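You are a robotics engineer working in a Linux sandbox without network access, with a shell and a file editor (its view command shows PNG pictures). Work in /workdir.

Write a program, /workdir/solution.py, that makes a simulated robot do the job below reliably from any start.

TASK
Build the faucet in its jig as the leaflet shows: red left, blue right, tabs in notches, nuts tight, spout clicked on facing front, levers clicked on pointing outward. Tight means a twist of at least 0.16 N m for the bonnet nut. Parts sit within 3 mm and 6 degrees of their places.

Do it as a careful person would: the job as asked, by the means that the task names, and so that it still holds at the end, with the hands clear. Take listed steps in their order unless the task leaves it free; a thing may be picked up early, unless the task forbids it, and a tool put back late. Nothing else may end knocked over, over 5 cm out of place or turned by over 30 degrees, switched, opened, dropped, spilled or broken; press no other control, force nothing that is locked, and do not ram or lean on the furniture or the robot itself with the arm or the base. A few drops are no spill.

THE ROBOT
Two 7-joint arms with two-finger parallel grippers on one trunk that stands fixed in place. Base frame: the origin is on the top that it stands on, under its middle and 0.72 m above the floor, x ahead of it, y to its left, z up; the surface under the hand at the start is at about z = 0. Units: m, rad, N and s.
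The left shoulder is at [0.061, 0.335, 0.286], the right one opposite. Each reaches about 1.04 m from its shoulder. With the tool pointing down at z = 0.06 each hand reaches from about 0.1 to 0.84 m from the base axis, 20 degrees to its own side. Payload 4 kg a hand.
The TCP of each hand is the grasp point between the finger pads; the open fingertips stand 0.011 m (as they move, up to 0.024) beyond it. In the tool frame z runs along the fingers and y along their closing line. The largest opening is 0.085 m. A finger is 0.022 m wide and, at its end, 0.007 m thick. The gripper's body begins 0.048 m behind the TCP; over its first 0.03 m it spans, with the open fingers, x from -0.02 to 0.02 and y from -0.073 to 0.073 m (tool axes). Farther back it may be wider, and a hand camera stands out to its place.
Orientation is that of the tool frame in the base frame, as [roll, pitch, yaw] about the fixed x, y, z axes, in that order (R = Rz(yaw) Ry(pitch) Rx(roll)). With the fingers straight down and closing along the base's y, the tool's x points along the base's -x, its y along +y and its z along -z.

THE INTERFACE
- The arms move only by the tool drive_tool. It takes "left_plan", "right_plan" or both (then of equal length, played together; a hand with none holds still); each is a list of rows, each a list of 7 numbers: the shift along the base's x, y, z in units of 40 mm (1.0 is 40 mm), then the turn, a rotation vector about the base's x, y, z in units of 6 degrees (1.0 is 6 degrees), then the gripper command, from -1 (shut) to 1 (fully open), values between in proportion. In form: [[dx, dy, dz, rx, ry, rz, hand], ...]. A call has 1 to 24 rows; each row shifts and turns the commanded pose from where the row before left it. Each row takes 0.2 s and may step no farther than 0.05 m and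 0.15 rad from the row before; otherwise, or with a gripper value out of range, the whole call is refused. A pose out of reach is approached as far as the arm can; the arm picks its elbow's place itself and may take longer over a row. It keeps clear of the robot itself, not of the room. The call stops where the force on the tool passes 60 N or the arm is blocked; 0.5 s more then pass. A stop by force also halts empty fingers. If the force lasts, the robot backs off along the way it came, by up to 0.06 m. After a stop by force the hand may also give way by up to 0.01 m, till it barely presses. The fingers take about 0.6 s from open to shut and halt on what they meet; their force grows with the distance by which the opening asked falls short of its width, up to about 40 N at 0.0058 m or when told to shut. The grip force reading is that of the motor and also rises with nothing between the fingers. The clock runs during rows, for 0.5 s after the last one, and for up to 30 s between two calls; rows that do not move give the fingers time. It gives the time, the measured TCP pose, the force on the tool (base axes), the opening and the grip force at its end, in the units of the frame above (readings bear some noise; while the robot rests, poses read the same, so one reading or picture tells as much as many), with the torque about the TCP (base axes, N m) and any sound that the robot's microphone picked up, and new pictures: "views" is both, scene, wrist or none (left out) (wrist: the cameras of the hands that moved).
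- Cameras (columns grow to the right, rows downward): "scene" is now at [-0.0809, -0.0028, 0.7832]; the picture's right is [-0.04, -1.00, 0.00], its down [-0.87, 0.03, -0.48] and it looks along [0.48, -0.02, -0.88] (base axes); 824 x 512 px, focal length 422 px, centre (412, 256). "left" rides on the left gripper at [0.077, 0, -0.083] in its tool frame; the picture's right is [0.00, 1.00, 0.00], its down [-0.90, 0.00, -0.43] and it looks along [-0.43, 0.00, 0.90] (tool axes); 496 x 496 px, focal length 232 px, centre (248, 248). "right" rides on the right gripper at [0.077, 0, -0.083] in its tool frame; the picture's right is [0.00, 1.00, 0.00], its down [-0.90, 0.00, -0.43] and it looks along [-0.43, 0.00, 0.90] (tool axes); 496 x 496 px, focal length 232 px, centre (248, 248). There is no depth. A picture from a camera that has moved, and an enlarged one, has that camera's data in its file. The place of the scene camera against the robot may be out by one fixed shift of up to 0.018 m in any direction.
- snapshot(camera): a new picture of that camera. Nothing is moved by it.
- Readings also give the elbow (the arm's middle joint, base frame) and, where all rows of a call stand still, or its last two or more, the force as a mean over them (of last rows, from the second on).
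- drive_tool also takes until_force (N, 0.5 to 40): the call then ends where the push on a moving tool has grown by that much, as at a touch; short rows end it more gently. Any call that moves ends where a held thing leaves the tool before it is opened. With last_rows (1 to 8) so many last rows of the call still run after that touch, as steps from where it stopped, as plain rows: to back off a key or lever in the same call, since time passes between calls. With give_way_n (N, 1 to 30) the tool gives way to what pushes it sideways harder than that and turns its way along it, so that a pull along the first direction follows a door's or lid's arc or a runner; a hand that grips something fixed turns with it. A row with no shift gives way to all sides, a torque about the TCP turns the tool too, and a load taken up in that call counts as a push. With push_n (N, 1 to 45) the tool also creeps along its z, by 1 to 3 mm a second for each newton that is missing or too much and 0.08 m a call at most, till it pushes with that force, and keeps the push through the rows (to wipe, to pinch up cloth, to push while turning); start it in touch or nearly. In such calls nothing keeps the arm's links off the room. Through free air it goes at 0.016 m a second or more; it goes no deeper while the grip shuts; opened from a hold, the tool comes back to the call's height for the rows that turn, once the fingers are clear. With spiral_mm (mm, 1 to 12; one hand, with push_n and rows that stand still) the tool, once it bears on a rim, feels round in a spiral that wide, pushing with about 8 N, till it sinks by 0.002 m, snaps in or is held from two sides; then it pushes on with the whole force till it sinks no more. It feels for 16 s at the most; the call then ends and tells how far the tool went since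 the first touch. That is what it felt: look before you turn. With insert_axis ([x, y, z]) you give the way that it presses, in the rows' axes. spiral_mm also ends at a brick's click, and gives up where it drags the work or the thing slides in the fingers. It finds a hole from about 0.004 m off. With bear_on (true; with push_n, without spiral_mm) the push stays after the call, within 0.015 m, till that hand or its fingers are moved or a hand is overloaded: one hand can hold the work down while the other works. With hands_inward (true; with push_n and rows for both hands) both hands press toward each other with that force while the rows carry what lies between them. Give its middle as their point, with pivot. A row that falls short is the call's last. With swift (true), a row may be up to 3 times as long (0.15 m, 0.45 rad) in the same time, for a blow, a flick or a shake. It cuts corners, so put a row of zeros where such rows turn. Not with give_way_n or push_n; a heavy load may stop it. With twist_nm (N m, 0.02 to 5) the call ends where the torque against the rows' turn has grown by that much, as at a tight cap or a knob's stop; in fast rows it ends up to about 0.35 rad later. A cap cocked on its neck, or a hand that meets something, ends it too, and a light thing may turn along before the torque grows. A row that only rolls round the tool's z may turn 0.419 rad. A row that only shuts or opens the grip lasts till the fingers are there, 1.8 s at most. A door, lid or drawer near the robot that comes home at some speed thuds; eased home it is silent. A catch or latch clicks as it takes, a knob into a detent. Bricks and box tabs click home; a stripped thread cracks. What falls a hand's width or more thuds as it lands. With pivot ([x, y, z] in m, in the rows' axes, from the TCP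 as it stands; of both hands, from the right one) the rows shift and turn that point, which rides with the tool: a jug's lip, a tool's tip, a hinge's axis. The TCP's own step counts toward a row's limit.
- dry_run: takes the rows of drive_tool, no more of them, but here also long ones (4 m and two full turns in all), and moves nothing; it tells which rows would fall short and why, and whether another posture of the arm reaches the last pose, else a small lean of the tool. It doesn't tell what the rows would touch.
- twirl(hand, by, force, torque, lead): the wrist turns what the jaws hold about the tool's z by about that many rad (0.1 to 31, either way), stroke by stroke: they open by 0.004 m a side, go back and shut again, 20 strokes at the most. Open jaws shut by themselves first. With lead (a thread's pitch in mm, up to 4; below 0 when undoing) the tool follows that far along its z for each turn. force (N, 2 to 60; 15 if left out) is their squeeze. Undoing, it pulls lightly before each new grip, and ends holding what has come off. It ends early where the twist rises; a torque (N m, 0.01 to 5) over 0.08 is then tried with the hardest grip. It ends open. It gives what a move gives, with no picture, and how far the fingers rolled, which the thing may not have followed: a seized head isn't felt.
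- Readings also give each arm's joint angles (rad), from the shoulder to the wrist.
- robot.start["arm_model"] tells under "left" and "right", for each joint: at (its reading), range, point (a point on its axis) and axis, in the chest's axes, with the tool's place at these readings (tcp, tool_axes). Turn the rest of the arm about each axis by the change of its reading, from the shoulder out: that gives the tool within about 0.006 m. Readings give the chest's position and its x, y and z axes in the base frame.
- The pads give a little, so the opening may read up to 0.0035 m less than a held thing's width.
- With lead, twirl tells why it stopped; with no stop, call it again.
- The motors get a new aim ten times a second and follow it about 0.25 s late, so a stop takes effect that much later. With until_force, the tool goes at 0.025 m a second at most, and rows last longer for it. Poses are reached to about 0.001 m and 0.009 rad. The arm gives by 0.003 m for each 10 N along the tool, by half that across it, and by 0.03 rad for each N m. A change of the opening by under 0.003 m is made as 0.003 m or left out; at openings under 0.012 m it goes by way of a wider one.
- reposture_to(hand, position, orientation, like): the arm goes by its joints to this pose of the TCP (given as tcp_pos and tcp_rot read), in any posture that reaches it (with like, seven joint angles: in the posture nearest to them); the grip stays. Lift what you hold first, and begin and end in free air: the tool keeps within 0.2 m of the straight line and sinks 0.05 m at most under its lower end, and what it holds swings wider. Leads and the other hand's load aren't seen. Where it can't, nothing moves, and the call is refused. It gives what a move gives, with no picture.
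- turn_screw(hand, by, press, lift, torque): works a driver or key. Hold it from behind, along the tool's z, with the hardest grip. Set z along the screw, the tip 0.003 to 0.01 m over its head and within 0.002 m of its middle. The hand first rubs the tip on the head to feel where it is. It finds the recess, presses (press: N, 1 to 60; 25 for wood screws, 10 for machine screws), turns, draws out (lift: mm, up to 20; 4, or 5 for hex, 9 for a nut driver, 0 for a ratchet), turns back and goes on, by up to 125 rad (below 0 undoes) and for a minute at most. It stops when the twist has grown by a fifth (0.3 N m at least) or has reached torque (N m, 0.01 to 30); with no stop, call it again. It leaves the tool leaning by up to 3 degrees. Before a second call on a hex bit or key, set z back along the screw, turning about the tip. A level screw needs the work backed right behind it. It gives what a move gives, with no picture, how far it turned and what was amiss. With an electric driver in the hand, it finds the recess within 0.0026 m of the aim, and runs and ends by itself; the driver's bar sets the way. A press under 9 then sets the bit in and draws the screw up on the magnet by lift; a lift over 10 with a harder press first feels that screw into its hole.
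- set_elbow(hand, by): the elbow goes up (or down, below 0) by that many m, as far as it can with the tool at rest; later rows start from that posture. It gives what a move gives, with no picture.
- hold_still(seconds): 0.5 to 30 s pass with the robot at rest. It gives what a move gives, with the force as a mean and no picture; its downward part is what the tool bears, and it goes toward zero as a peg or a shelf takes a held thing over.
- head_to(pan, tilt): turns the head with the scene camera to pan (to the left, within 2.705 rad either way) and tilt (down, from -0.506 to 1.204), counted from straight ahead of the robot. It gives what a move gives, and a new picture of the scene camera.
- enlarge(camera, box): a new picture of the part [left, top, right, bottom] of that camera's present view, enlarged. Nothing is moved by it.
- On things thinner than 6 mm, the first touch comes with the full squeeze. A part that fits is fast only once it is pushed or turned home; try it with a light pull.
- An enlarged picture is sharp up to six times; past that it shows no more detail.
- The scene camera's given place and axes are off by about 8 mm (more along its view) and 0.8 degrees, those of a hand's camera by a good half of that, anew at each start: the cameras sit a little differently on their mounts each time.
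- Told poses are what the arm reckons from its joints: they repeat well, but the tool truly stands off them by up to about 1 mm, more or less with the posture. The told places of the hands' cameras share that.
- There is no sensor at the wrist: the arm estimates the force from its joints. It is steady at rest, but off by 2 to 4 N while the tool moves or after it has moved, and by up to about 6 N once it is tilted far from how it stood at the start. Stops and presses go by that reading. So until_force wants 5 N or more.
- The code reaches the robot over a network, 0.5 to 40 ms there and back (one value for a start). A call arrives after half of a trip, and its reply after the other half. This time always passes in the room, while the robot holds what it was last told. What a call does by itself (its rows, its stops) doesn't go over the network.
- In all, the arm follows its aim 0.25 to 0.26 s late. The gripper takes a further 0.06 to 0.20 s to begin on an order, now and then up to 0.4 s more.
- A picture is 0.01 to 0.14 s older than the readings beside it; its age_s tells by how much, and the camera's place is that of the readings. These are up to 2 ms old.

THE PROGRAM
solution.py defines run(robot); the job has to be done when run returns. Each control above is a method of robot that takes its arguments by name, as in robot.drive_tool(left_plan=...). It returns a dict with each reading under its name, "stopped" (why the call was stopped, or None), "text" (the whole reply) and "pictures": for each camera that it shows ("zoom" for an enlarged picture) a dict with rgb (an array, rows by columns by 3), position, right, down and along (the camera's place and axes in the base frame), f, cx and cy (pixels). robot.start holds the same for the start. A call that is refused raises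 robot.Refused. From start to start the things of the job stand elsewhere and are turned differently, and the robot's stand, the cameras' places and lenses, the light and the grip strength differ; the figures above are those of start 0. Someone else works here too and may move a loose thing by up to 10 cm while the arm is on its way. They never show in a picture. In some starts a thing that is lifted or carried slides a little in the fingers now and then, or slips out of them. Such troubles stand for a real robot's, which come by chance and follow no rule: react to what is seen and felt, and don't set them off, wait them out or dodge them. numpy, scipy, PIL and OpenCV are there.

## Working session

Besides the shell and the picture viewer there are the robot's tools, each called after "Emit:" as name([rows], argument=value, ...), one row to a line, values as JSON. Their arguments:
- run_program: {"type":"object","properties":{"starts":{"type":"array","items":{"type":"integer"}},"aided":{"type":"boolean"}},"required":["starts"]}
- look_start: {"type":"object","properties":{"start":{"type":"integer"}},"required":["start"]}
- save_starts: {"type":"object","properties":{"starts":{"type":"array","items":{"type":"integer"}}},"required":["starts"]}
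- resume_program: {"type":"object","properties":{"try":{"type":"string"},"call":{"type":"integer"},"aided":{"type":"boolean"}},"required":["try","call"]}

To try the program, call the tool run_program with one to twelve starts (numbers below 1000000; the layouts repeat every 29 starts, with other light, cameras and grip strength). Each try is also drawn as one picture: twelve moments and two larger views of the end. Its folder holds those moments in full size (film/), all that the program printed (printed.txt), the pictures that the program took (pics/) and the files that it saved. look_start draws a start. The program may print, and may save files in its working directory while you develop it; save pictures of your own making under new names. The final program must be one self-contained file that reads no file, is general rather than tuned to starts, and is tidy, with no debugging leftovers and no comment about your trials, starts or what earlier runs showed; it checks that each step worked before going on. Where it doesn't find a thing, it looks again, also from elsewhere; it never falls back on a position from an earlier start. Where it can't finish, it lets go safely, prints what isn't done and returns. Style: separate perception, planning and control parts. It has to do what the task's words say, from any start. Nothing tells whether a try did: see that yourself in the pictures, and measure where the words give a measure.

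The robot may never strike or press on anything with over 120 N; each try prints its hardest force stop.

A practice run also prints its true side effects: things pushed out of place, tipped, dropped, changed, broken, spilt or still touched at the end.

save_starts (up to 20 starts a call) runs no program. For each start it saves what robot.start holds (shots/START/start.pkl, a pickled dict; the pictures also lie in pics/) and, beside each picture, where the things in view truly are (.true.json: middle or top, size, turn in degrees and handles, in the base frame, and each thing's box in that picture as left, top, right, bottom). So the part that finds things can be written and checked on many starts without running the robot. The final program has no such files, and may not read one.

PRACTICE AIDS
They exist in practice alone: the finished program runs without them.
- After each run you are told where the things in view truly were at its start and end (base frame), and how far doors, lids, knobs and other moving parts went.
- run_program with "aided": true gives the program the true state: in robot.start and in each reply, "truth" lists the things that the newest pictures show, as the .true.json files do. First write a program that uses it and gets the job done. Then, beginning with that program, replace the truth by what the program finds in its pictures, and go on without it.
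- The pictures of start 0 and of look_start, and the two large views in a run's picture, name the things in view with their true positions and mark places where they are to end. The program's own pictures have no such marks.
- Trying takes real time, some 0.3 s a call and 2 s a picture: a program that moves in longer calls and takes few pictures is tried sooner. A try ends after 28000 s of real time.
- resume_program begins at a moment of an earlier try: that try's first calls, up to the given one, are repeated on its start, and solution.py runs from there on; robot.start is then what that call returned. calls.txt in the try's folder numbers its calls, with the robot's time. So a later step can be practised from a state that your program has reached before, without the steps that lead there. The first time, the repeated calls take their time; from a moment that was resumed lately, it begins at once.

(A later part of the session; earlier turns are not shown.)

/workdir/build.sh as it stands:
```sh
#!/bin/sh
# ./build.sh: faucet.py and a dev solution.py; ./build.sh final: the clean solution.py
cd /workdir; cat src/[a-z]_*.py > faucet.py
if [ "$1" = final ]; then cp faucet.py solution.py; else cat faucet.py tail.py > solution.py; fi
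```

```bash
cd /workdir; head -350 src/e_control.py
```

```text
# ======================================================================================
# Control: moving an arm, and carrying the steps out.
# ======================================================================================

ATTEMPTS = 14              # moves spent on one place before it is given up
NUT_TORQUE = 0.35          # N m; comfortably over what the leaflet calls tight


class Setback(Exception):
    """Something did not go as planned; the step is looked at and tried again."""


class Impasse(Exception):
    """The job cannot go on."""


def enlarged(robot, camera, whole, local, radius):
    """An enlarged picture of the room round a point, which is given in the camera's frame."""
    size = np.array(whole.rgb.shape[1::-1])
    half = int(np.clip(whole.focal * radius / local[2], 25, size.min() / 2 - 1))
    corner = np.clip(whole.centre + whole.focal * local[:2] / local[2] - half, 0, size - 2 * half).astype(int)
    box_ = [*corner.tolist(), *(corner + 2 * half).tolist()]
    return robot.enlarge(camera=camera, box=box_)['pictures']['zoom']


class Arm:
    """One arm with its gripper and camera."""
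    EASY_JOINTS = np.radians([10, 28, -45, 82, 20, 80, -55])    # hand ahead, elbow up and a little out

    def __init__(self, robot, hand, reply):
        self.robot, self.hand = robot, hand
        self.reach, self.lens = Reach(robot.start, hand), Lens()
        self.reply, self.clicks = robot.start, 0
        self.whole_view = View(robot.start['pictures'][hand], self.lens)
        self.mount = inverse(self.pose) @ self.whole_view.pose
        self.reply = reply
        self.aim, self.command = self.state, 1.0
        self.easy_pose = to_pose([420, self.reach.side * 120, 340, 0, 0, 180])

    @property
    def pose(self):
        pose = shift(*np.multiply(self.reply[self.hand + '_tcp_pos'], 1000))
        pose[:3, :3] = Rotation.from_euler('xyz', self.reply[self.hand + '_tcp_rot']).as_matrix()
        return pose

    @property
    def joints(self):
        return np.degrees(self.reply[self.hand + '_joint angles'])

    @property
    def state(self):
        return self.reach.state(self.pose, self.joints[6])

    @property
    def is_contorted(self):
        """Whether the shoulder or the wrist has flipped over, so that joints run into their ends."""
        _, raising, upper_roll, _, lower_roll, bending, _ = self.joints
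        return (abs(upper_roll) > (100 if raising < 0 else 155)
                or abs(lower_roll) > (90 if bending < 0 else 140))

    @property
    def opening(self):
        return self.reply[self.hand + '_opening'] * 1000

    @property
    def force(self):
        return np.array(self.reply[self.hand + '_ft_force'])

    def note(self, reply):
        self.reply = reply
        self.clicks += any(line.startswith('heard') and ('snap' in line or 'click' in line)
                           for line in reply['text'].splitlines())
        return reply['stopped']

    def rows(self, states):
        poses = [to_pose(state) for state in [self.aim, *states]]
        return [np.r_[(second - first)[:3, 3] / 40, rotation_vector(second @ inverse(first)) / 6,
                      self.command].tolist() for first, second in itertools.pairwise(poses)]

    def drive(self, states, **options):
        """Pass through the states; give the reason if the arm was stopped."""
        for first in range(0, len(states), 24):
            chunk = states[first:first + 24]
            stopped = self.note(self.robot.drive_tool(**{self.hand + '_plan': self.rows(chunk)}, **options))
            self.aim = chunk[-1]
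            if stopped or 'push_n' in options or 'out of reach' in self.reply['text']:
                self.aim = to_state(self.pose, self.aim[5] if not stopped else self.state[5])
                return stopped
        return None

    def move(self, pose, step=20.0, **options):
        """Go straight to a nearby pose."""
        return self.drive(between(self.aim, to_state(pose, self.aim[5]), step, 6), **options)

    def mind_elbow(self):
        """Bring the elbow back up if it has wandered, lest it swing out into the room."""
        swivel = self.reach.swivel(self.pose, np.multiply(self.reply[self.hand + '_elbow'], 1000))
        if not -20 < swivel < 60:
            self.note(self.robot.set_elbow(hand=self.hand, by=0.1))
            self.aim = self.state

    def take_easy_posture(self):
        """Go by the joints to a high pose with room to move every way. The hand must be high already."""
        position = (self.easy_pose[:3, 3] / 1000).tolist()
        angles = Rotation.from_matrix(self.easy_pose[:3, :3]).as_euler('xyz').tolist()
        with contextlib.suppress(self.robot.Refused):
            self.note(self.robot.reposture_to(hand=self.hand, position=position, orientation=angles,
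                                              like=self.EASY_JOINTS.tolist()))
            self.aim = self.state
        return self.reply['stopped']

    def follow(self, corners):
        """Go along a route, gently off and on at each corner, but not beyond a corner that is missed."""
        for corner in corners:
            self.mind_elbow()
            states = between(self.aim, corner, 38, 7.5)
            if len(states) > 2:
                states = [(self.aim + states[0]) / 2, *states[:-1], (states[-2] + corner) / 2, corner]
            stopped = self.drive(states)
            if stopped:
                return stopped
            if np.linalg.norm(self.aim - corner) > 8:
                break
        for _ in range(4):
            if np.linalg.norm(self.pose[:3, 3] - self.aim[:3]) < 2:
                break
            before = self.pose[:3, 3]
            self.drive([self.aim])
            if np.linalg.norm(self.pose[:3, 3] - before) < 0.5:
                self.aim = self.state
        return None

    def park(self):
        """Lift the hand and take it out to its own side."""
        height = max(self.aim[2], 400)
        self.follow([np.r_[self.aim[:2], height, self.aim[3:]],
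                     np.array([350, self.reach.side * 400, height, 0, 0, self.aim[5]])])

    def settle(self, pose, point, tolerance):
        """Bring the tool to a pose so that a point of its frame is where it should be."""
        for gain in (1.0, 0.7, 0.6, 0.5):
            miss = apply(pose, point) - apply(self.pose, point)
            twist = rotation_vector(pose @ inverse(self.pose))
            twist *= np.linalg.norm(twist) > 0.7
            if np.linalg.norm(miss * [1, 1, 0.6]) < tolerance and not twist.any():
                break
            pivot = apply(self.pose, point)
            change = shift(*(pivot + gain * miss)) @ turn(*gain * twist) @ shift(*-pivot)
            stopped = self.move(change @ to_pose(self.aim))
            if stopped:
                return stopped
        return None

    def advance(self, vector, force, step=5.0):
        """Shift the tool till the push on it has grown by a force; give the reason if it was stopped."""
        return self.move(shift(*vector) @ to_pose(self.aim), step, until_force=force)

    def feel_for_hole(self):
        """Push down lightly and go round in a spiral till the held part sinks."""
        return self.drive([self.aim] * 6, push_n=8, insert_axis=[0, 0, -1], spiral_mm=3)

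    def bear_down(self, force, depth):
        """Push down ever harder, till the tool has sunk that far, something clicks, or it stays put.

        The arm gives sideways under the load, and each step makes up for that to keep the push straight.
        """
        start, idle, clicks, stalls = self.pose[:3, 3], self.force, self.clicks, 0
        for _ in range(30):
            before, push = self.pose[:3, 3], self.force - idle
            if stalls > 2 or self.clicks > clicks or start[2] - before[2] >= depth:
                break
            sideways = 0.7 * (start - before)[:2] + 0.05 * push[:2]
            if self.move(shift(*sideways, -np.clip(0.35 * (force - push[2]), -2, 4)) @ to_pose(self.aim)):
                break
            stalls += push[2] > force - 5 and before[2] - self.pose[2, 3] < 0.2
        self.move(self.pose)

    def grip(self, opening):
        self.command = float(np.clip(opening / 42.5 - 1, -1, 1))
        return self.drive([self.aim])

    def can_follow(self, poses):
        """Ask the robot whether the arm gets through these poses."""
        states = [self.aim, *[self.reach.state(pose) for pose in poses]]
        states = [state for pair in itertools.pairwise(states) for state in between(*pair, 250, 60)]
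        try:
            reply = self.robot.dry_run(**{self.hand + '_plan': self.rows(states[:24])})
        except self.robot.Refused:
            return True
        return 'fall short' not in reply['text']

    def twirl(self, **options):
        stopped = self.note(self.robot.twirl(hand=self.hand, **options))
        self.aim, self.command = self.state, float(np.clip(self.opening / 42.5 - 1, -1, 1))
        return stopped

    def look(self, point, radius):
        """An enlarged picture of the room round a point."""
        local = apply(inverse(self.pose @ self.mount @ self.lens.offset), point)
        picture = enlarged(self.robot, self.hand, self.whole_view, local, radius)
        return View(picture, self.lens, Thing(gripper_shape(round(self.opening)), self.pose))


class Builder:
    """Carries out the leaflet's steps with one arm, while the other stays out of the way."""

    def __init__(self, robot):
        self.robot, self.world = robot, World()
        self.places = leaflet_places(make_kinds())
        self.filled = {}                 # the part on each place that is done
        self.arm = self.head_view = None
        self.held = self.in_hand = None  # the part between the fingers, and its pose in the tool frame
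        self.width = 0.0                 # its width there
        self.failed_grips = []           # tool poses in which a part could not be taken
        self.setbacks = Setback, robot.Refused, ValueError, cv2.error

    # ---- moving ----------------------------------------------------------------------

    def check_hold(self, stopped):
        if self.held and ('left the tool' in (stopped or '') or self.arm.opening < self.width - 5):
            self.world.loose.remove(self.held)
            self.held = None
            raise Setback('the part slipped out of the fingers')

    def check(self, stopped, what):
        self.check_hold(stopped)
        if stopped:
            raise Setback(f'{what}: {stopped}')

    def go(self, state):
        """Go to a state if there is a free way; tell whether there was."""
        arm = self.arm
        for reserve in (0, 10, 20):
            route = plan_route(self.world, arm.reach, arm.aim, state, arm.opening, self.held, self.in_hand,
                               reserve)
            if route is None:
                break
            self.check(arm.follow(route), 'the hand was stopped on its way')
            if np.linalg.norm(arm.aim - state) < 30:
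                return True
        return False

    def untangle(self):
        """Give a contorted arm its easy posture back, high over the table and with an empty hand."""
        arm = self.arm
        if arm.is_contorted and not self.held and self.go(np.r_[arm.easy_pose[:3, 3], arm.aim[3:]]):
            if np.linalg.norm((arm.pose - arm.easy_pose)[:3, 3] * [0.4, 0.4, 1]) < 50:
                self.check(arm.take_easy_posture(), 'the arm was stopped')

    def travel(self, pose):
        self.untangle()
        if not self.go(self.arm.reach.state(pose)):
            raise Setback('there is no free way for the hand')
        miss = inverse(pose) @ self.arm.pose
        if np.linalg.norm(miss[:3, 3]) > 15 or np.linalg.norm(rotation_vector(miss)) > 10:
            raise Setback('the arm does not get there')

    def withdraw(self, opening):
        """Let go, and draw the fingers back the way they point."""
        if self.held:
            self.held.pose, self.held = self.arm.pose @ self.in_hand, None
        self.arm.grip(opening)
        self.arm.move(to_pose(self.arm.aim) @ shift(z=-BACK_OFF), 12)

    # ---- looking ---------------------------------------------------------------------

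    def find_kit(self):
        """Find the board with the head's camera, and choose the arm that is in front of the faucet."""
        reply, arms = self.robot.start, []
        for hand in ('left', 'right'):
            arms.append(Arm(self.robot, hand, reply))
            arms[-1].park()
            reply = arms[-1].reply
        for pan, tilt in ((0, 1.05), (0.3, 0.95), (-0.3, 0.95), (0, 1.2)):
            self.head_view = View(self.robot.head_to(pan=pan, tilt=tilt)['pictures']['scene'], Lens())
            self.world.put_board(shift(420))
            if find_board(self.world, [self.head_view], 200, around(60), 4) > 0.3:
                self.arm = arms[0] if self.world.body.pose[1, 1] < 0 else arms[1]
                return self.check(self.arm.take_easy_posture(), 'the arm was stopped')
        raise Impasse('the board is not in sight')

    def views_from(self, stops):
        """Pictures from those of the stops (tool pose, aim, radius) to which there is a way."""
        arm, views = self.arm, []
        for tool, point, radius in stops:
            self.untangle()
            if self.go(arm.reach.state(tool)):
                if arm.opening < 80:
                    arm.grip(85)
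                views.append(arm.look(point, radius))
        return views

    def wide_views(self, round_):
        return self.views_from(plan_sweep(self.world, self.arm.reach, self.arm.pose, round_))

    def close_views(self, thing, radius):
        tools = plan_views(self.world, self.arm.reach, self.arm.mount, thing, self.arm.pose, radius)
        return self.views_from([(tool, thing.middle, radius) for tool in tools])

    def learn_kit(self):
        """Measure the board and the body with the hand's camera, and the cameras' own errors."""
        world, seeming = self.world, self.world.board.pose
        for round_ in range(3):
            wide = self.wide_views(round_)
            balance_colours(world, wide)
            find_board(world, wide, 45, [-3, 0, 3], 1.5)
            close = self.views_from(plan_calibration(world))
            if calibrate(world, close, wide) > 0.5:
                align_lens(world, self.head_view, seeming)
                world.loose = spot_parts(world, wide, self.missing())
                return
        raise Impasse('the faucet body could not be measured')

    def missing(self):
        """The kinds of the parts that are still needed and whose whereabouts are not known."""
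        wanted = [place.kind for place in self.places if place not in self.filled]
        for part in self.world.loose:
            wanted.remove(part.kind)
        return wanted

    def survey(self, place):
        """Look for the missing parts, from elsewhere too, till they are found or one for a place is."""
        world = self.world
        for round_ in range(6):
            views = self.wide_views(round_)
            world.loose = [part for part in world.loose if still_there(world, views, part)]
            for fallen in (False, True):
                world.loose += spot_parts(world, views, self.missing(), fallen)
            if round_ == 0 and place.kind in self.missing():
                self.look_on(place)
            if place.kind in self.missing():
                world.loose += spot_parts(world, views, [place.kind], fallen=True, leaning=True)
            if not self.missing() or round_ >= 2 and any(part.kind is place.kind for part in world.loose):
                return
            if round_ == 2:
                world.phantoms = []
        raise Impasse(f'no loose {place.kind.name} is to be seen')

    def look_on(self, place):
        """See whether a missing part has come to lie on its place."""
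        part = Part(place.kind, place.poses(self.world)[0])
        if self.examine(part, place, place.entry, 1.3 * LEAST_QUALITY):
            self.world.loose.append(part)

    def inspect(self, part):
        """Measure a loose part from close by; tell whether it is there."""
        return measure(self.world, part, self.close_views(part, part.shape.radius + 22))
```

```bash
cd /workdir; tail -n +351 src/e_control.py; cat tail.py
```

```text
    def examine(self, part, place, highest, least=LEAST_QUALITY):
        """Measure the body, and a part at its place or up to some height over it; tell if it is there."""
        world, scene = self.world, joined(part, self.world.body)
        views = self.close_views(scene, scene.shape.radius + 4)
        refit_body(world, views, but=part)
        home = place.nearest(world, part.pose) @ turn(z=place.error(world, part.pose)[3])
        spins = (-14, -7, 0, 7, 14) if place.period else around(5, 60) if place.finish == 'screw' else (0,)
        levels = [[shift(z=z) @ home @ turn(z=spin) for spin in spins] for z in np.arange(0, highest, 7.5)]
        heights, others = np.arange(-1.5, 6.1, 1.5), world.things(but=part)
        share, seen = max((locate(world, part.kind, views, poses, 3, heights, others) for poses in levels),
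                          key=lambda found: found[0])
        if share > least:
            part.pose = seen.pose
        return share > least

    def look_in_hand(self):
        """Measure how the held part sits between the fingers, again if it has moved much; give the view.

        The hand's camera sees a long part end on, so the head's camera helps with it.
        """
        arm, part, head = self.arm, self.held, self.head_view
        for widening in (16, 28, 20):
            part.pose = before = arm.pose @ self.in_hand
            aim = apply(before, part.shape.middle * [0, 0, 0.8])
            views = [arm.look(aim, min(part.shape.radius, 55) + widening)]
            if part.shape.high[2] > (100 if widening == 16 else 70) and head.covers(part.middle, 30):
                local = apply(inverse(head.pose), part.middle)
                picture = enlarged(self.robot, 'scene', head, local, part.shape.radius + 40)
                views.append(View(picture, head.lens, views[0].hand))
            share = fit_in_hand(part, views, self.width)
            if share > 0.6 * LEAST_QUALITY:
                self.in_hand = inverse(arm.pose) @ part.pose
            if share > LEAST_QUALITY and np.linalg.norm((part.pose - before)[:3, 3]) < 6:
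                break
        return views[0]

    # ---- handling --------------------------------------------------------------------

    def is_possible(self, part, transfer):
        """Whether the arm gets through a transfer, with a grip that has not failed before."""
        first, last = part.pose @ transfer.grasp.pose, transfer.goal @ transfer.grasp.pose
        for tool in self.failed_grips:
            change = inverse(tool) @ first
            if np.linalg.norm(change[:3, 3]) < 6 and np.linalg.norm(rotation_vector(change)) < 12:
                return False
        return self.arm.can_follow([first @ shift(z=-BACK_OFF), first, shift(z=60) @ first,
                                    shift(z=60) @ last, last, last @ shift(z=-BACK_OFF)])

    def take(self, part, transfer):
        """Grip a part, after a last look from just above. For a flat one the fingers feel for the floor."""
        arm, grasp, before, others = self.arm, transfer.grasp, part.pose, self.world.things(but=part)
        self.failed_grips.append(part.pose @ grasp.pose)
        part.misses += 1
        arm.grip(transfer.opening)
        self.travel(part.pose @ grasp.pose @ shift(z=-BACK_OFF))
        view = arm.look(part.middle, min(part.shape.radius, 60) + 14)
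        fit(part, [view], [1, 1, 0.3, 0.5, 0.5, 1.5], others, start=1.5)
        moved = np.linalg.norm((part.pose - before)[:3, 3])
        if moved > 3.5 or quality(part, [view], others) < 0.4 * LEAST_QUALITY:
            part.pose = before
            raise Setback('the part is no longer where it was')
        tool, tips = part.pose @ grasp.pose, [0, 0, fingertip(grasp.width)]
        self.check(arm.settle(tool @ shift(z=-BACK_OFF), tips, 1.0), 'the hand was stopped above the part')
        flat = np.ptp(part.points[:, 2]) < 7 and apply(tool, tips)[2] > part.points[:, 2].min()
        stopped = arm.advance((BACK_OFF + 4 * flat) * tool[:3, 2], 9)
        if stopped and np.linalg.norm(arm.pose[:3, 3] - tool[:3, 3]) > 2.5 + 2 * flat:
            arm.move(tool @ shift(z=-BACK_OFF), 12)
            raise Setback('the fingers met something on their way to the part')
        if flat and stopped:
            arm.move(arm.pose @ shift(z=fingertip(arm.opening) - fingertip(grasp.width)))
        else:
            arm.settle(tool, tips, 0.8)
        arm.grip(0)
        if not grasp.width - 4 < arm.opening < grasp.width + 2:
            self.withdraw(transfer.opening)
            raise Setback('the fingers did not close on the part')
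        self.failed_grips.pop()
        self.held, self.width, part.misses = part, grasp.width, 0
        self.in_hand = shift(*(inverse(arm.pose) @ tool)[:3, 3] * [1, 0, 1]) @ inverse(grasp.pose)

    def lift(self, height):
        start = to_pose(self.arm.aim)
        for rise, step in ((min(height, 12), 4), (height, 12)):
            self.check(self.arm.move(shift(z=rise) @ start, step), 'the part could not be lifted')

    def hold_at(self, pose):
        """Bring the held part to a pose."""
        stopped = self.arm.settle(pose @ inverse(self.in_hand), self.in_hand[:3, 3], 0.55)
        self.check(stopped, 'the part was stopped')

    def set_down(self, goal, release):
        """Put the held part down in a free spot."""
        part = self.held
        self.travel(shift(z=25) @ goal @ inverse(self.in_hand))
        self.look_in_hand()
        self.hold_at(shift(z=8) @ goal)
        self.check_hold(self.arm.advance([0, 0, -9.5], 5, step=2))
        self.withdraw(release)
        part.staged = True

    def height_over(self, place):
        return place.error(self.world, self.arm.pose @ self.in_hand)[1]

    def push_on(self, place):
        """Lower the held part on to its place till it meets resistance."""
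        self.check_hold(self.arm.advance([0, 0, -self.height_over(place) - 2], 6, step=4))

    def carry(self, place, transfer):
        """Bring the held part upright over its place; give the transfer, which is new if the part swung."""
        for _ in range(3):
            self.travel(shift(z=place.entry + 12) @ transfer.goal @ inverse(self.in_hand))
            self.look_in_hand()
            if lean(self.arm.pose @ self.in_hand) < 10:
                return transfer
            grasp = Grasp(self.held.shape, inverse(self.in_hand) @ shift(y=self.in_hand[1, 3]), self.width, 0)
            transfer = plan_onward(self.world, self.arm.reach, self.held, place, grasp)
            if transfer is None:
                break
        raise Setback('the part has swung too far between the fingers')

    def insert(self, place, turned):
        """Put the held part on its place, turned by that much; feel for the way if it lands on a rim."""
        for attempt in range(4):
            home = place.nearest(self.world, self.arm.pose @ self.in_hand)
            self.hold_at(shift(z=place.entry + 4) @ home @ turn(z=turned))
            self.push_on(place)
            if self.height_over(place) > place.engaged:
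                self.look_in_hand()
            if self.height_over(place) > place.engaged and attempt > 0:
                self.arm.feel_for_hole()
                self.push_on(place)
            if self.height_over(place) <= place.engaged:
                return
            self.lift(place.entry + 5 - self.height_over(place))
            refit_body(self.world, [self.look_in_hand()])
        raise Setback('the part does not go on to its place')

    def screw_tight(self):
        """Turn the held nut till the twist rises; tell whether it did."""
        for _ in range(4):
            stopped = self.arm.twirl(by=31, force=15, torque=NUT_TORQUE, lead=1.5)
            if stopped:
                return 'rose to the torque' in stopped
        return False

    def drive_home(self, place, release):
        """Push or screw the held part home, and let go of it.

        Under a hard push a part slides between the pads, till the fingertips or the palm bear on it.
        """
        arm, part = self.arm, self.held
        if place.finish == 'screw':
            part.fast = self.screw_tight()
            self.in_hand = inverse(arm.pose) @ place.nearest(self.world, part.pose)
        elif place.push and angle_between(arm.pose[:3, 2], -UP) < 15:
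            arm.bear_down(place.push, self.height_over(place) + (12 if place.finish == 'click' else 2))
        self.withdraw(release)

    def press(self, part, place):
        """Turn a part right under the shut fingertips, and press it on till it clicks."""
        arm = self.arm
        tool = plan_touch(self.world, arm.reach, part)
        arm.grip(0)
        self.travel(shift(z=15) @ tool)
        arm.settle(shift(z=6) @ tool, [0, 0, fingertip(0)], 0.8)
        arm.advance([0, 0, -10], 6, step=3)
        turned, touching = place.error(self.world, part.pose)[3], shift(z=-2) @ to_pose(arm.aim)
        if abs(turned) > 1.5:
            arm.move(touching)
            arm.move(touching @ turn(z=turned))
        arm.bear_down(50, place.engaged + 3)
        arm.move(shift(z=25) @ tool, 10)

    def rework(self, part, place):
        """Take hold of a part that is on its place, turn it right and drive it home.

        A nut that has gone tight short of home sits askew, and is undone first.
        """
        goal = place.nearest(self.world, part.pose)
        transfer = plan_transfer(self.world, self.arm.reach, part, grasps(part, 0), lambda grasp: [(0, goal)],
                                 functools.partial(self.is_possible, part))
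        if transfer is None:
            self.failed_grips = []
            raise Setback('the fingers cannot get at the part')
        self.take(part, transfer)
        if place.finish == 'screw' and part.fast:
            part.fast = False
            self.arm.twirl(by=-8, force=30, lead=-1.5)
            return self.withdraw(transfer.release)
        self.hold_at(shift(z=max(self.height_over(place), 0) + 0.5) @ goal)
        self.push_on(place)
        self.drive_home(place, transfer.release)

    def make_room(self, part):
        """Move the loose part that is nearest to another one out of its way, or else that one itself."""
        world = self.world
        gaps = {other: other.distance(part.points, 70.0).min() for other in world.loose
                if other is not part and other.kind.steadiness and not other.staged}
        other = min(gaps, key=gaps.get, default=None)
        if other and gaps[other] < 70 and self.inspect(other):
            transfer = plan_standing(world, self.arm.reach, other, functools.partial(self.is_possible, other))
            other.staged = True
            if transfer:
                self.take(other, transfer)
                self.lift(LIFT)
                return self.set_down(transfer.goal, transfer.release)
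        push = plan_push(world, self.arm.reach, part)
        if push:
            self.push_along(part, *push)

    def push_along(self, part, tool, stroke):
        """Set the shut fingertips down behind a part, and push it gently."""
        arm = self.arm
        arm.grip(0)
        self.travel(tool @ shift(z=-BACK_OFF))
        arm.settle(tool @ shift(z=-BACK_OFF), [0, 0, fingertip(0)], 1.0)
        if arm.advance(BACK_OFF * tool[:3, 2], 9):
            arm.move(shift(z=1) @ arm.pose)
        if np.linalg.norm((arm.pose - tool)[:3, 3]) < 4:
            arm.advance(stroke, 9)
            part.pose = shift(*(arm.pose - tool)[:2, 3]) @ part.pose
        arm.move(to_pose(arm.aim) @ shift(z=-BACK_OFF), 12)

    # ---- the steps -------------------------------------------------------------------

    def fetch(self, place):
        """Move a loose part one move nearer to a place; give the part if it is on that place now."""
        world = self.world
        if place.kind in self.missing():
            self.survey(place)
        home = apply(world.body.pose, place.home[:3, 3])
        part = min((part for part in world.loose if part.kind is place.kind),
                   key=lambda part: np.linalg.norm(part.middle - home) / (1 + 3 * part.staged))
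        if part.misses > 2 or not self.inspect(part):
            world.loose.remove(part)
            world.phantoms.append(part)
            raise Setback('the part is not where it was expected')
        if place.holds(world, part.pose):
            return part
        allowed = functools.partial(self.is_possible, part)
        transfer, mounts = plan_step(world, self.arm.reach, part, place, allowed)
        if transfer is None:
            self.failed_grips = []
            self.make_room(part)
            raise Setback('the fingers cannot get at the part')
        self.take(part, transfer)
        part.fast = False
        self.lift(LIFT)
        if not mounts:
            self.set_down(transfer.goal, transfer.release)
            return None
        transfer = self.carry(place, transfer)
        self.insert(place, place.error(world, transfer.goal)[3])
        self.drive_home(place, transfer.release)
        return part

    def fill(self, place):
        """Get a part home at a place, and see that it is."""
        world, part = self.world, None
        for _ in range(ATTEMPTS):
            clicks = self.arm.clicks
            try:
                if part is None:
                    part = self.fetch(place)
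                elif place.finish == 'click' and not place.push and abs(place.error(world, part.pose)[3]) < 4:
                    self.press(part, place)
                else:
                    self.rework(part, place)
                if part is None:
                    continue
                part.fast |= place.finish == 'press' or place.finish == 'click' and self.arm.clicks > clicks
                if not self.examine(part, place, place.engaged):
                    raise Setback('the part is not to be seen at its place')
                if not place.holds(world, part.pose):
                    part = None
                elif place.is_met(world, part.pose) and (part.fast or not place.finish):
                    world.loose.remove(part)
                    world.mounted.append(part)
                    part.pose, self.filled[place] = place.nearest(world, part.pose), part
                    return
            except self.setbacks as setback:
                print(f'{place.name}: {setback}')
                self.make_safe()
                part = None
        raise Impasse(f'the {place.name} could not be fitted')

    def make_safe(self):
        """Put down what the hand holds, and get the hand into free air."""
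        arm, world, part = self.arm, self.world, self.held
        if part:
            part.pose = arm.pose @ self.in_hand
            goal = world.resting(part.shape, placed(part.pose, 0), free_spots(world, arm.reach, part)[0])
            try:
                self.lift(LIFT)
                self.set_down(goal, self.width + 12)
            except self.setbacks:
                if self.held:
                    arm.advance([0, 0, -arm.pose[2, 3]], 6)
                    self.withdraw(self.width + 8)
        elif min(Obstacles(world, world.things()).hand_room(arm.pose, arm.opening)) < Obstacles.AMPLE:
            arm.move(to_pose(arm.aim) @ shift(z=-BACK_OFF), 12)

    def review(self, place):
        """See that a part is still right after the later steps; if it is not, fit it again."""
        world, part = self.world, self.filled[place]
        for _ in range(2):
            if self.examine(part, place, place.engaged) and place.is_met(world, part.pose):
                return
        world.mounted.remove(part)
        world.loose.append(self.filled.pop(place))
        self.fill(place)

    def build(self):
        self.find_kit()
        self.learn_kit()
        if self.missing():
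            self.survey(self.places[0])
        for place in self.places:
            self.fill(place)
        for place in self.places[-4:-1]:
            self.review(place)

    def finish(self):
        """Take the hand clear, and tell what is not done."""
        for step in (self.make_safe, self.arm.park) if self.arm else ():
            with contextlib.suppress(*self.setbacks):
                step()
        left = [place.name for place in self.places if place not in self.filled]
        print('Not fitted: ' + ', '.join(left) if left else 'The faucet is built.')


def run(robot):
    builder = Builder(robot)
    try:
        builder.build()
    except Exception as trouble:
        print(f'Giving up: {trouble}')
    builder.finish()


# ---- dev tail ----
import pickle, time, sys, os, traceback
np.set_printoptions(precision=1, suppress=True, linewidth=200)
_D = dict(depth=0, calls=0, looks=[], truth=None, b=None, t0=time.time(), wait=0.0, f=None, marks=[])
_NAME = {'red cartridge':'red valve cartridge','blue cartridge':'blue valve cartridge','ring':'packing ring','nut':'bonnet nut','bell':'handle bell','collar':'spout collar','rod':'lift rod','spout':'gooseneck spout','red lever':'red dot lever','blue lever':'blue dot lever'}
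_YAW0 = {'red cartridge':90,'blue cartridge':90,'spout':-90,'red lever':180}
def _log(*a):
    if _D['f'] is None: _D['f'] = open('log.txt', 'w')
    _D['f'].write('%4d ' % _D['calls'] + ' ' * _D['depth'] + ' '.join(str(round(x, 2)) if isinstance(x, (float, np.floating)) else str(x) for x in a) + '\n'); _D['f'].flush()
def _pp(p): return np.r_[p[:3, 3], lean(p), heading(p[:3, 0])]
def _terr(part, pose=None):
    T = [t for t in _D['truth'] or [] if t['name'] == _NAME[part.kind.name]]
    if not T: return ''
    p = Thing(part.shape, part.pose if pose is None else pose); n = part.kind.name
    t = min(T, key=lambda t: np.linalg.norm(np.array(t['centre']) * 1000 - p.middle))
    per = {'nut':60,'cartridge':180,'lever':360,'spout':360}.get(n.split()[-1])
    yaw = wrap(heading(p.pose[:3, 0]) - t['yaw'] - _YAW0.get(n, 0), per) if per and t['tilt'] < 45 else 0
    return 'ERR' + str(np.r_[p.middle - np.array(t['centre']) * 1000, lean(p.pose) - t['tilt'], yaw])
class _Proxy:
    def __init__(s, r): s._r = r; s.start = r.start; s.Refused = r.Refused; _D['truth'] = r.start.get('truth')
    def __getattr__(s, n):
        f = getattr(s._r, n)
        def call(**k):
            t = time.time(); _D['calls'] += 1
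            try: r = f(**k)
            except Exception as e: _log('REFUSED', n, e); raise
            _D['wait'] += time.time() - t
            if r.get('pictures') and 'truth' in r: _D['truth'] = r['truth']
            if n == 'dry_run': _log('dry_run', r['text'][:300].replace('\n', ' | '))
            elif n != 'enlarge':
                if n == 'drive_tool' and sys._getframe(2).f_code.co_name == 'grip' and sys._getframe(3).f_code.co_name == 'take': _log('grip', r[_D['b'].arm.hand + '_opening'] * 1000)
                h = k.get('hand') or ('left' if 'left_plan' in k else 'right')
                b = _D['b']
                if b and b.arm and h == b.arm.hand:
                    el = np.array(r[h + '_elbow']) * 1000; P = shift(*np.array(r[h + '_tcp_pos']) * 1000); P[:3, :3] = Rotation.from_euler('xyz', r[h + '_tcp_rot']).as_matrix(); sw = b.arm.reach.swivel(P, el)
                    if n == 'set_elbow': _log('ELBOW set from', _D.get('sw'), 'to', sw, el, 'moved', (P - b.arm.pose)[:3, 3])
                    _D['sw'] = sw
                    _D.setdefault('q', []).append((_D['calls'], n, P, np.degrees(r[h + '_joint angles']), sw, el))
                    if el[0] < _D.get('elx', -60) - 15: _D['elx'] = el[0]; _log('ELBOW back', el, sw, P[:3, 3])
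                ex = [l for l in r['text'].splitlines() if l.startswith('heard') or 'reach' in l or 'felt' in l or 'note' in l]
                if n != 'set_elbow' and (r.get('stopped') or ex or len(k) > 1):
                    _log('.', n, {a: b for a, b in k.items() if 'plan' not in a and a not in ('hand', 'insert_axis')}, 't', r['time_s'], np.array(r[h + '_tcp_pos']) * 1000, 'F', np.array(r[h + '_ft_force']), 'w', r[h + '_opening'] * 1000, str(r.get('stopped'))[:70], [e[:150] for e in ex] or '')
            return r
        return call
def _wrap(owner, name, before=None, after=None):
    f = getattr(owner, name) if owner else globals()[name]
    def g(*a, **k):
        if before: _log(name, *before(*a, **k))
        _D['depth'] += bool(before); t = time.process_time()
        try: r = f(*a, **k)
        except Setback as e:
            if not getattr(e, 'seen', 0): e.seen = 1; _log('SETBACK', name, e)
            raise
        except Exception as e:
            if not getattr(e, 'seen', 0): e.seen = 1; _log('CRASH', traceback.format_exc()[-1500:])
            raise
        finally: _D['depth'] -= bool(before)
        if after:
            x = after(r, *a, **k)
            if x is not None: _log('<' + name, *x, '(%.1fs)' % (time.process_time() - t) if time.process_time() - t > 1 else '')
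        return r
    setattr(owner, name, g) if owner else globals().__setitem__(name, g)
def _snap(b):
    w = b.world
    return dict(board=w.board.pose.copy(), body=w.body.pose.copy(), loose=[(p.kind.name, p.pose.copy()) for p in w.loose], mounted=[(p.kind.name, p.pose.copy()) for p in w.mounted],
                held=b.held and (b.held.kind.name, b.in_hand.copy()), offset=b.arm.lens.offset.copy(), gains=b.arm.lens.gains.copy(), hand=b.arm.hand, filled=[p.name for p in b.filled], calls=_D['calls'])
def _look(v, arm, *a, **k):
    tag = [f.name for f in traceback.extract_stack() if f.name not in ('g', '_look')][-4:]
    _D['looks'].append(dict(png=cv2.imencode('.png', v.rgb, [16, 1])[1], told=v.told, focal=v.focal, centre=v.centre, tool=arm.pose, opening=arm.opening, tag=tag, truth=_D['truth'], **_snap(_D['b'])))
    return [len(_D['looks']) - 1, arm.state]
_wrap(Arm, 'look', after=_look)
_init = Builder.__init__
def _binit(s, r): _init(s, r); _D['b'] = s
Builder.__init__ = _binit
def _mark(b, place): _D['marks'].append(_snap(b)); return [place.name, '=' * 20, 't', b.arm.reply['time_s'], 'cpu', time.process_time(), 'wait', _D['wait']]
_wrap(Builder, 'fill', before=_mark)
for _n in ('survey', 'inspect', 'examine', 'take', 'set_down', 'carry', 'insert', 'drive_home', 'press', 'rework', 'make_safe', 'learn_kit', 'review', 'make_room', 'look_on', 'build', 'finish'):
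    if hasattr(Builder, _n): _wrap(Builder, _n, before=lambda *a, **k: [])
_wrap(Builder, 'take', after=lambda r, b, p, t: ['opening', b.arm.opening, 'of', t.grasp.width])
_wrap(Builder, 'examine', after=lambda r, b, p, pl, *a: [r, "off place", np.array(pl.error(b.world, p.pose)), 'fast', p.fast, _terr(p)])
_wrap(Builder, 'push_on', after=lambda r, b, pl, *a: ['at', np.array(pl.error(b.world, b.arm.pose @ b.in_hand))])
_wrap(Builder, 'hold_at', after=lambda r, b, pose: ['miss', (b.arm.pose @ b.in_hand - pose)[:3, 3], rotation_vector(b.arm.pose @ b.in_hand @ inverse(pose))])
_wrap(None, "locate", after=lambda r, w, kind, views, *a, **k: [kind.name, r[0], *([_pp(r[1].pose), _terr(r[1])] if r[1] else [])])
_wrap(None, 'find_board', after=lambda r, w, *a: [r, _pp(w.board.pose)])
_wrap(None, 'calibrate', after=lambda r, w, c, *a: [r, _pp(w.body.pose), _pp(w.board.pose), c[0].lens.offset[:3, 3], rotation_vector(c[0].lens.offset)])
_wrap(None, 'align_lens', after=lambda r, w, v, *a: [v.lens.offset[:3, 3], rotation_vector(v.lens.offset)])
_wrap(None, 'refit_body', after=lambda r, w, *a, **k: [r, _pp(w.body.pose)])
_wrap(None, 'spot_parts', before=lambda *a, **k: [], after=lambda r, *a, **k: [[p.kind.name for p in r]])
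_wrap(None, 'quality', after=lambda r, p, *a, **k: [r, _pp(p.pose), _terr(p) if isinstance(p, Part) else ''] if sys._getframe(2).f_code.co_name != 'fit_in_hand' else None)
def _fih(r, p, v, *a):
    c = inverse(v[0].hand.pose) @ p.pose @ inverse(_D['b'].in_hand); o = _D['b'].in_hand[:3, 3]
    _D.setdefault('head', []).extend((len(_D['looks']) - 1, cv2.imencode('.png', h.rgb)[1], h.told, h.focal, h.centre, h.lens.offset) for h in v[1:])
    return [len(v), r, 'change', apply(c, o) - o, rotation_vector(c), _terr(p)]
_wrap(None, 'fit_in_hand', after=_fih)
def _ps(r, w, reach, p, *a):
    t = r[0]
    return ['mounts', r[1], 'cost', t.cost, 'w', t.grasp.width, 'lean', lean(t.goal), 'open', t.opening, t.release, reach.state(p.pose @ t.grasp.pose), reach.state(t.goal @ t.grasp.pose)] if t else ['NONE']
_wrap(Arm, 'take_easy_posture', before=lambda a: [a.joints.round(), a.state], after=lambda r, a: [r, a.joints.round(), a.state])
_wrap(None, 'plan_step', after=_ps)
_wrap(None, 'plan_route', after=lambda r, *a: None if r is not None else ['NONE', a[2], a[3]])
_mv = Arm.move
def _move(arm, pose, *a, **k):
    if sys._getframe(1).f_code.co_name == 'bear_down':
        r = _mv(arm, pose, *a, **k); _log('bear aim', arm.aim[:3], 'at', arm.pose[:3, 3], 'F', arm.force, r or ''); return r
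    if sys._getframe(1).f_code.co_name != 'settle': return _mv(arm, pose, *a, **k)
    p0, a0 = arm.pose, to_pose(arm.aim); r = _mv(arm, pose, *a, **k); p1 = arm.pose
    _log('settle asked', (pose - a0)[:3, 3].round(1), rotation_vector(pose @ inverse(a0)), 'got', (p1 - p0)[:3, 3], rotation_vector(p1 @ inverse(p0)), 'lag', (p1 - pose)[:3, 3], rotation_vector(p1 @ inverse(pose)))
    return r
Arm.move = _move
_ch = Builder.check_hold
def _check_hold(b, stopped):
    try: _ch(b, stopped)
    except Setback: _log('SLIP at', b.arm.state, 'in', [f.name for f in traceback.extract_stack() if f.name != 'g'][-5:-1]); raise
Builder.check_hold = _check_hold
_run = run
def run(robot):
    try:
        if os.path.exists('/workdir/hook.py'): exec(open('/workdir/hook.py').read(), globals())
        _run(_Proxy(robot))
    except Exception: _log(traceback.format_exc()); print(traceback.format_exc()[-600:])
    finally:
        import resource; _log('RSS', resource.getrusage(0).ru_maxrss // 1024)
        _log('END cpu', time.process_time(), 'wait', _D['wait'], 'real', time.time() - _D['t0'])
        pickle.dump(dict(looks=_D['looks'], marks=_D['marks'], q=_D.get('q'), head=_D.get('head')), open('looks.pkl', 'wb'))
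```

```bash
cd /workdir; cat t/t_insp.py; cat t/cmp.py; cat t_plan.py; cat t_fall.py; cat t/hook_drop.py; cat lg.sh
```

```text
"""replay every inspect of saved runs; print score and error"""
from dev import *
import faucet
rows=[]
for run in sys.argv[2:]:
    L=looks(run);k=0
    while k<len(L)-1:
        z=L[k]
        if z['tag'][1]!='inspect' or L[k+1]['tag'][1]!='inspect': k+=1;continue
        views=[lview(L[k]),lview(L[k+1])];w=lworld(z)
        c=np.array(views[0].rgb.shape[1::-1])/2
        part=min(w.loose,key=lambda p:sum(np.linalg.norm(v.project(p.middle)-c) for v in views))
        b=Builder.__new__(Builder);b.world=w;b.close_views=lambda *a:views
        sc=[];ol=faucet.locate
        def loc(*a,**kw):
            r=ol(*a,**kw);sc.append(r[0]);return r
        faucet.locate=loc;ok=b.inspect(part);faucet.locate=ol
        try: e=terr(part.kind.name,part,truth_of(L[k+1],part.kind.name,part.middle))
        except Exception: e=np.full(5,np.nan)
        rows.append((run,k,part.kind.name,ok,max(sc),e));k+=2
pickle.dump(rows,open(sys.argv[1],'wb'))
from dev import *
A,B=[sum([pickle.load(open(f't/insp_{x}{i}.pkl','rb')) for i in (0,1)],[]) for x in sys.argv[1:3]]
for a,b in zip(A,B):
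    if a[3]!=b[3] or abs(a[4]-b[4])>.03 or b[4]<.42 or np.abs(b[5][:2]).max()>2.5: print(a[0][4:],a[1],a[2],a[3],round(a[4],2),a[5].round(1),'->',b[3],round(b[4],2),b[5].round(1))
print(len(A))
from dev import *
import json
LOC=pickle.load(open('loc.pkl','rb'))
def layout(s):
    T={}
    for c in ['scene','left','right']:
        for x in json.load(open(f'shots/{s}/pics/000_{c}.true.json'))['things']: T[x['name'],tuple(x['centre'])]=x
    T=list(T.values());b=[t for t in T if 'board' in t['name']][0]
    w=World();w.put_board(shift(b['centre'][0]*1000,b['centre'][1]*1000)@turn(z=b['yaw']))
    for t in T:
        n=NAME.get(t['name'])
        if not n: continue
        k=KINDS[n];c=np.array(t['centre'])*1000;loc=apply(inverse(w.board.pose),c)
        if t['tilt']<1: P=tpose(n,t);P[2,3]=round(t['foot_top_z'][0]*1000)
        else:
            if 'lever' in n: A=turn(z=t['yaw']+YAW0.get(n,0))@turn(y=t['tilt'])
            elif 'cart' in n: A=turn(z=t['yaw']+90)@turn(y=90)@turn(z=90)
            else: A=w.board.pose@turn(z=-90 if loc[1]<-135 else 180)@turn(y=t['tilt'])
            P=placed(A,0);P=placed(P,c-apply(P,k.shape.middle))
        for o in LOC:
            if o[0]==s%29 and o[2]==n and o[4]['tilt']>3 and np.linalg.norm(np.array(o[4]['centre'])*1000-c)<3: P=o[3]
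        w.loose.append(Part(k,P))
    return w
if __name__=='__main__':
  for s in map(int,sys.argv[1:]):
    w=layout(s);st=pickle.load(open(f'shots/{s}/start.pkl','rb'));reach=Reach(st,'left' if w.body.pose[1,1]<0 else 'right');out=[];t0=time.time()
    for place in leaflet_places(KINDS):
        c=[p for p in w.loose if p.kind is place.kind]
        if not c: out.append(place.name+' unseen');continue
        part=min(c,key=lambda p:np.linalg.norm(p.middle-(w.body.pose@place.home)[:3,3]));o=''
        for k in range(4):
            tr,m=plan_step(w,reach,part,place)
            if tr is None: o+=' NONE';break
            if not m or tr.cost>4 or k: o+=f" {'M' if m else 'S'}{tr.cost:.0f}/p{angle_between(tr.grasp.pose[:3,2],-UP):.0f}/t{angle_between((part.pose@tr.grasp.pose)[:3,2],-UP):.0f}/g{(tr.opening-tr.grasp.width)/2:.0f},{(tr.release-tr.grasp.width)/2:.0f}"
            part.pose=tr.goal;part.staged=True
            if m: break
        part.pose=w.body.pose@place.home;w.loose.remove(part);w.mounted.append(part)
        if o: out.append(place.name+o)
    print(s,round(time.time()-t0),'; '.join(out),flush=True)
"""offline: plan recoveries for fallen parts"""
from t_plan import *
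rng=np.random.default_rng(int(sys.argv[1]));only=sys.argv[2:] 
s=1;st=pickle.load(open(f'shots/{s}/start.pkl','rb'))
for place in leaflet_places(KINDS):
  if 'right' in place.name or (only and place.name.split()[-1] not in only): continue
  k=place.kind
  fams={}
  for a in k.tumbles+k.rests:
      if lean(a)>60: fams.setdefault(round(lean(a)),[]).append(a)
  for ln,A in fams.items():
   for rep in range(3):
    w=layout(s);reach=Reach(st,'left')
    for pl in leaflet_places(KINDS):
        c=[p for p in w.loose if p.kind is pl.kind][0]
        if pl.name==place.name: part=c;break
        c.pose=w.body.pose@pl.home;w.loose.remove(c);w.mounted.append(c)
    m0=part.middle
    while True:
        part.pose=w.resting(k.shape,A[rng.integers(len(A))],m0+rng.normal(0,35,3))
        if min(o.distance(part.points).min() for o in w.things(but=part))>0 and len(set(w.floor(part.points)))==1: break
    o='';t0=time.time();p0=np.r_[part.middle[:2],heading(part.pose[:3,2])].round()
    for j in range(4):
        tr,m=plan_step(w,reach,part,place)
        if tr is None: o+=' NONE';break
        o+=f" {'M' if m else 'S'}{tr.cost:.0f}/w{tr.grasp.width:.0f}/t{angle_between((part.pose@tr.grasp.pose)[:3,2],-UP):.0f}>{angle_between((tr.goal@tr.grasp.pose)[:3,2],-UP):.0f}/l{lean(tr.goal):.0f}/g{(tr.opening-tr.grasp.width)/2:.0f},{(tr.release-tr.grasp.width)/2:.0f}"
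        if m: break
        g=tr.goal;c=apply(g,k.shape.middle)
        if lean(g)<35: att=levelled(g)
        else:
            att=min([turn(z=z)@a for a in k.tumbles+k.rests if 80<lean(a)<100 for z in (0,5)],key=lambda a:np.linalg.norm(rotation_vector(a@inverse(g))) if 'lever' in k.name or k.name in('nut','spout') else angle_between(a[:3,2],g[:3,2]))
        part.pose=w.resting(k.shape,att,c);part.staged=True
    print(k.name,ln,p0,o,'%.0fs'%(time.time()-t0),flush=True)
# practice only: let parts go in mid-carry, to exercise the recovery
def _run(robot):
    rng = np.random.default_rng(int(abs(robot.start['left_tcp_pos'][0] * 1e7 + robot.start['pictures']['scene']['position'][0] * 1e9)) + 1)
    todo, st = {}, dict(place=None, row=None)
    follow, rows, fill = Arm.follow, Arm.rows, Builder.fill
    def _rows(arm, states):
        R = rows(arm, states)
        if st['row'] is not None and sys._getframe(1).f_code.co_name == 'drive':
            for r in R:
                st['row'] -= np.linalg.norm(r[:3]) * 40
                if st['row'] < 0: r[6] = float(np.clip((_D['b'].width + 8) / 42.5 - 1, -1, 1))
        return R
    def _follow(arm, corners):
        b = _D['b']
        if b.held and todo.get(st['place']) and 'carry' in [f.name for f in traceback.extract_stack()]:
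            todo[st['place']] = False
            P = np.array([arm.aim, *corners])[:, :3]
            st['row'] = rng.uniform(0, 0.9) * np.linalg.norm(np.diff(P, axis=0), axis=1).sum()
            _log('HOOK DROP after', st['row'], P.tolist() and P.round())
            for c in corners:
                r = follow(arm, [c])
                if r or st['row'] < 0: break
            st['row'] = None
            arm.grip(b.width + 8); arm.grip(0)
            return r
        return follow(arm, corners)
    def _missing(b):
        wanted = [p.kind for p in b.places if p not in b.filled and p not in st.setdefault('skip', [])]
        for part in b.world.loose:
            if part.kind in wanted: wanted.remove(part.kind)
        return wanted
    def _fill(b, place):
        if place in st.setdefault('skip', []): return
        st['place'] = place.name
        todo.setdefault(place.name, rng.random() < dict(spout=.9, rod=.7, collar=.6).get(place.kind.name, .45))
        try: fill(b, place)
        except Impasse as e:
            _log('IMPASSE', e); print('IMPASSE', e); b.make_safe(); st['skip'].append(place)
            if 'cartridge' in place.name: st['skip'] += [p for p in b.places if p.name.split()[0] == place.name.split()[0]]
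    review = Builder.review
    Builder.review = lambda b, p: review(b, p) if p in b.filled else None
    Arm.follow, Arm.rows, Builder.fill, Builder.missing = _follow, _rows, _fill, _missing
    import builtins
    globals()['print'] = lambda *a: None if 'slipped' in str(a) else builtins.print(*a)
    b = Builder(robot)
    try: b.build()
    except Exception as e: print('Giving up', e)
    b.finish()
#!/bin/bash
# lg.sh run from-pattern [lines] : compact log
f=$(ls -d /workdir/runs/$1*|head -1)/log.txt
grep -v "settle a\|dry_run every\|refit_body${LOOKS:+XX}" $f | { [ -n "$LOOKS" ] && cat || grep -v "<look"; } | sed 's/stopped in row [0-9]* ([a-z]* hand): //; s/the force on the tool changed by.*/TOUCH/; s/drive_tool //; s/  */ /g; s/\[ /[/g' | cut -c1-170 | sed -n "/$2/,\$p" | head -${3:-60}
```

```bash
cd /workdir; export OPENBLAS_NUM_THREADS=1 PYTHONPATH=$PYTHONPATH:/workdir; ./build.sh; ls hook.py; (python t/t_insp.py t/insp_d0.pkl runs/030_start{15,18,29,40,49} > t/o0.txt 2>&1 &  python t/t_insp.py t/insp_d1.pkl runs/030_start{53,57,65,68,77} > t/o1.txt 2>&1; wait); cat t/o0.txt t/o1.txt; python t/cmp.py c d
```

```text
Traceback (most recent call last):
  File "/workdir/t/t_insp.py", line 6, in <module>
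    L=looks(run);k=0
  File "/workdir/dev.py", line 38, in looks
    d=glob.glob(f'/workdir/runs/{run}*')[0];return pickle.load(open(d+'/looks.pkl','rb'))['looks']
      ~~~~~~~~~~~~~~~~~~~~~~~~~~~~~~~~~~^^^
IndexError: list index out of range
Traceback (most recent call last):
  File "/workdir/t/t_insp.py", line 6, in <module>
    L=looks(run);k=0
  File "/workdir/dev.py", line 38, in looks
    d=glob.glob(f'/workdir/runs/{run}*')[0];return pickle.load(open(d+'/looks.pkl','rb'))['looks']
      ~~~~~~~~~~~~~~~~~~~~~~~~~~~~~~~~~~^^^
IndexError: list index out of rangels: cannot access 'hook.py': No such file or directory
Traceback (most recent call last):
  File "/workdir/t/cmp.py", line 2, in <module>
    A,B=[sum([pickle.load(open(f't/insp_{x}{i}.pkl','rb')) for i in (0,1)],[]) for x in sys.argv[1:3]]
                          ~~~~^^^^^^^^^^^^^^^^^^^^^^^^^^^
FileNotFoundError: [Errno 2] No such file or directory: 't/insp_d0.pkl'
```

```bash
cd /workdir; export OPENBLAS_NUM_THREADS=1 PYTHONPATH=$PYTHONPATH:/workdir; (python t_plan.py $(seq 0 14) > t/o0.txt 2>&1 &  python t_plan.py $(seq 15 28) > t/o1.txt 2>&1; wait); cat t/o0.txt t/o1.txt | cut -c1-260
```

```text
0 48 right cartridge S25/p90/t0/g7,7 S7/p60/t30/g7,7 M0/p0/t4/g7,7; right nut S8/p30/t30/g7,7 M1/p0/t0/g7,7
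1 1 
2 2 collar S3/p10/t10/g7,7 M4/p0/t0/g7,3
3 3 right nut S1/p10/t10/g4,7 M1/p0/t0/g7,7; left lever S5/p0/t4/g7,7 M3/p0/t0/g7,7
4 1 
5 1 
6 2 
7 5 left nut M5/p0/t0/g7,7; right nut S8/p30/t30/g7,7 M1/p0/t0/g7,7; collar S4/p20/t24/g7,7 M4/p0/t0/g7,3
8 2 left bell M4/p20/t22/g7,7; left lever S6/p40/t24/g7,7 M3/p0/t0/g7,7
9 7 right nut S8/p30/t30/g7,7 M1/p0/t0/g7,7; left lever S4/p30/t1/g3,7 M2/p0/t0/g7,7
10 63 right cartridge S13/p105/t13/g7,7 S8/p50/t42/g7,7 M0/p0/t2/g7,7; right lever M7/p0/t0/g7,7
11 4 right cartridge S8/p60/t33/g7,7 M0/p0/t4/g7,7; right lever M6/p0/t17/g7,7
12 2 right nut S2/p10/t10/g7,7 M1/p0/t0/g7,7
13 2 collar S7/p40/t20/g7,7 M4/p0/t0/g7,3
14 2 
15 42 right cartridge S14/p105/t15/g7,7 S8/p50/t40/g7,7 M0/p0/t2/g7,7; left lever M6/p0/t18/g4,7
16 1 
17 1 
18 2 collar S7/p40/t11/g7,7 M4/p0/t0/g7,3
19 6 right cartridge S8/p60/t31/g7,7 M0/p0/t4/g7,7; collar S5/p10/t10/g7,7 M4/p0/t0/g7,3; left lever S5/p21/t19/g4,7 M0/p0/t0/g7,7
20 2 left lever S5/p40/t21/g4,7 M1/p0/t0/g7,7
21 1 
22 1 
23 5 right nut S8/p30/t30/g7,7 M1/p0/t0/g7,7; collar S4/p10/t10/g7,7 M4/p0/t0/g7,3; left lever S5/p20/t11/g4,7 M2/p0/t0/g7,7
24 87 left cartridge S16/p90/t30/g7,7 S7/p60/t33/g7,7 M0/p0/t4/g7,7; right cartridge S8/p50/t42/g7,7 M0/p0/t2/g7,7; left nut S5/p10/t10/g7,7 M1/p0/t0/g7,7; collar S5/p20/t24/g7,7 M4/p0/t0/g7,3
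25 1 
26 1 
27 2 
28 3 collar M5/p0/t29/g7,3
```

```bash
cd /workdir; export OPENBLAS_NUM_THREADS=1 PYTHONPATH=$PYTHONPATH:/workdir; (python t/t_insp.py t/insp_d0.pkl 030_start{15,18,29,40,49} > t/o0.txt 2>&1 &  python t/t_insp.py t/insp_d1.pkl 030_start{53,57,65,68,77} > t/o1.txt 2>&1; wait); cat t/o0.txt t/o1.txt; python t/cmp.py c d
```

```text
start15 81 spout True 0.41 [ 0.1 -0.4 -0.5  0.   0. ] -> True 0.41 [ 0.1 -0.4 -0.5  0.   0. ]
start18 79 collar True 0.37 [-1.1 -0.3 -0.3  0.5  0. ] -> True 0.37 [-1.1 -0.3 -0.3  0.5  0. ]
start18 110 spout True 0.36 [-0.1  0.6 -1.5  0.   0. ] -> True 0.36 [-0.1  0.6 -1.5  0.   0. ]
start18 138 spout True 0.4 [-0.6  0.3 -1.1  0.  -0. ] -> True 0.4 [-0.6  0.3 -1.1  0.  -0. ]
start18 147 spout True 0.41 [-1.3 -1.1 -1.3 -0.1 -0.3] -> True 0.41 [-1.3 -1.1 -1.3 -0.1 -0.3]
start18 174 rod False 0.16 [   6.8 -117.    91.6  -96.8    0. ] -> False 0.26 [   6.8 -117.    91.6  -96.8    0. ]
start18 190 rod True 0.39 [-0.4 -0.1 -0.9 -0.3  0. ] -> True 0.4 [-0.4 -0.1 -1.1 -0.4  0. ]
start18 196 rod True 0.41 [-1.   0.3 -1.  -1.3  0. ] -> True 0.41 [-1.   0.3 -1.  -1.3  0. ]
start40 74 spout True 0.34 [-1.2  0.6 -2.5  0.   0.1] -> True 0.34 [-1.2  0.6 -2.5  0.   0.1]
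start49 71 spout True 0.39 [ 0.1  0.3 -1.3  0.   0.1] -> True 0.39 [ 0.1  0.3 -1.3  0.   0.1]
start57 79 spout True 0.39 [-0.8 -0.1 -1.2  0.   0. ] -> True 0.39 [-0.8 -0.1 -1.2  0.   0. ]
start68 58 collar False 0.04 [ 36.4 -48.    0.2   0.    0. ] -> False 0.08 [ 36.4 -48.    0.2   0.    0. ]
start77 78 spout True 0.39 [-1.  -0.1 -1.   0.  -0.1] -> True 0.39 [-1.  -0.1 -1.   0.  -0.1]
160
```

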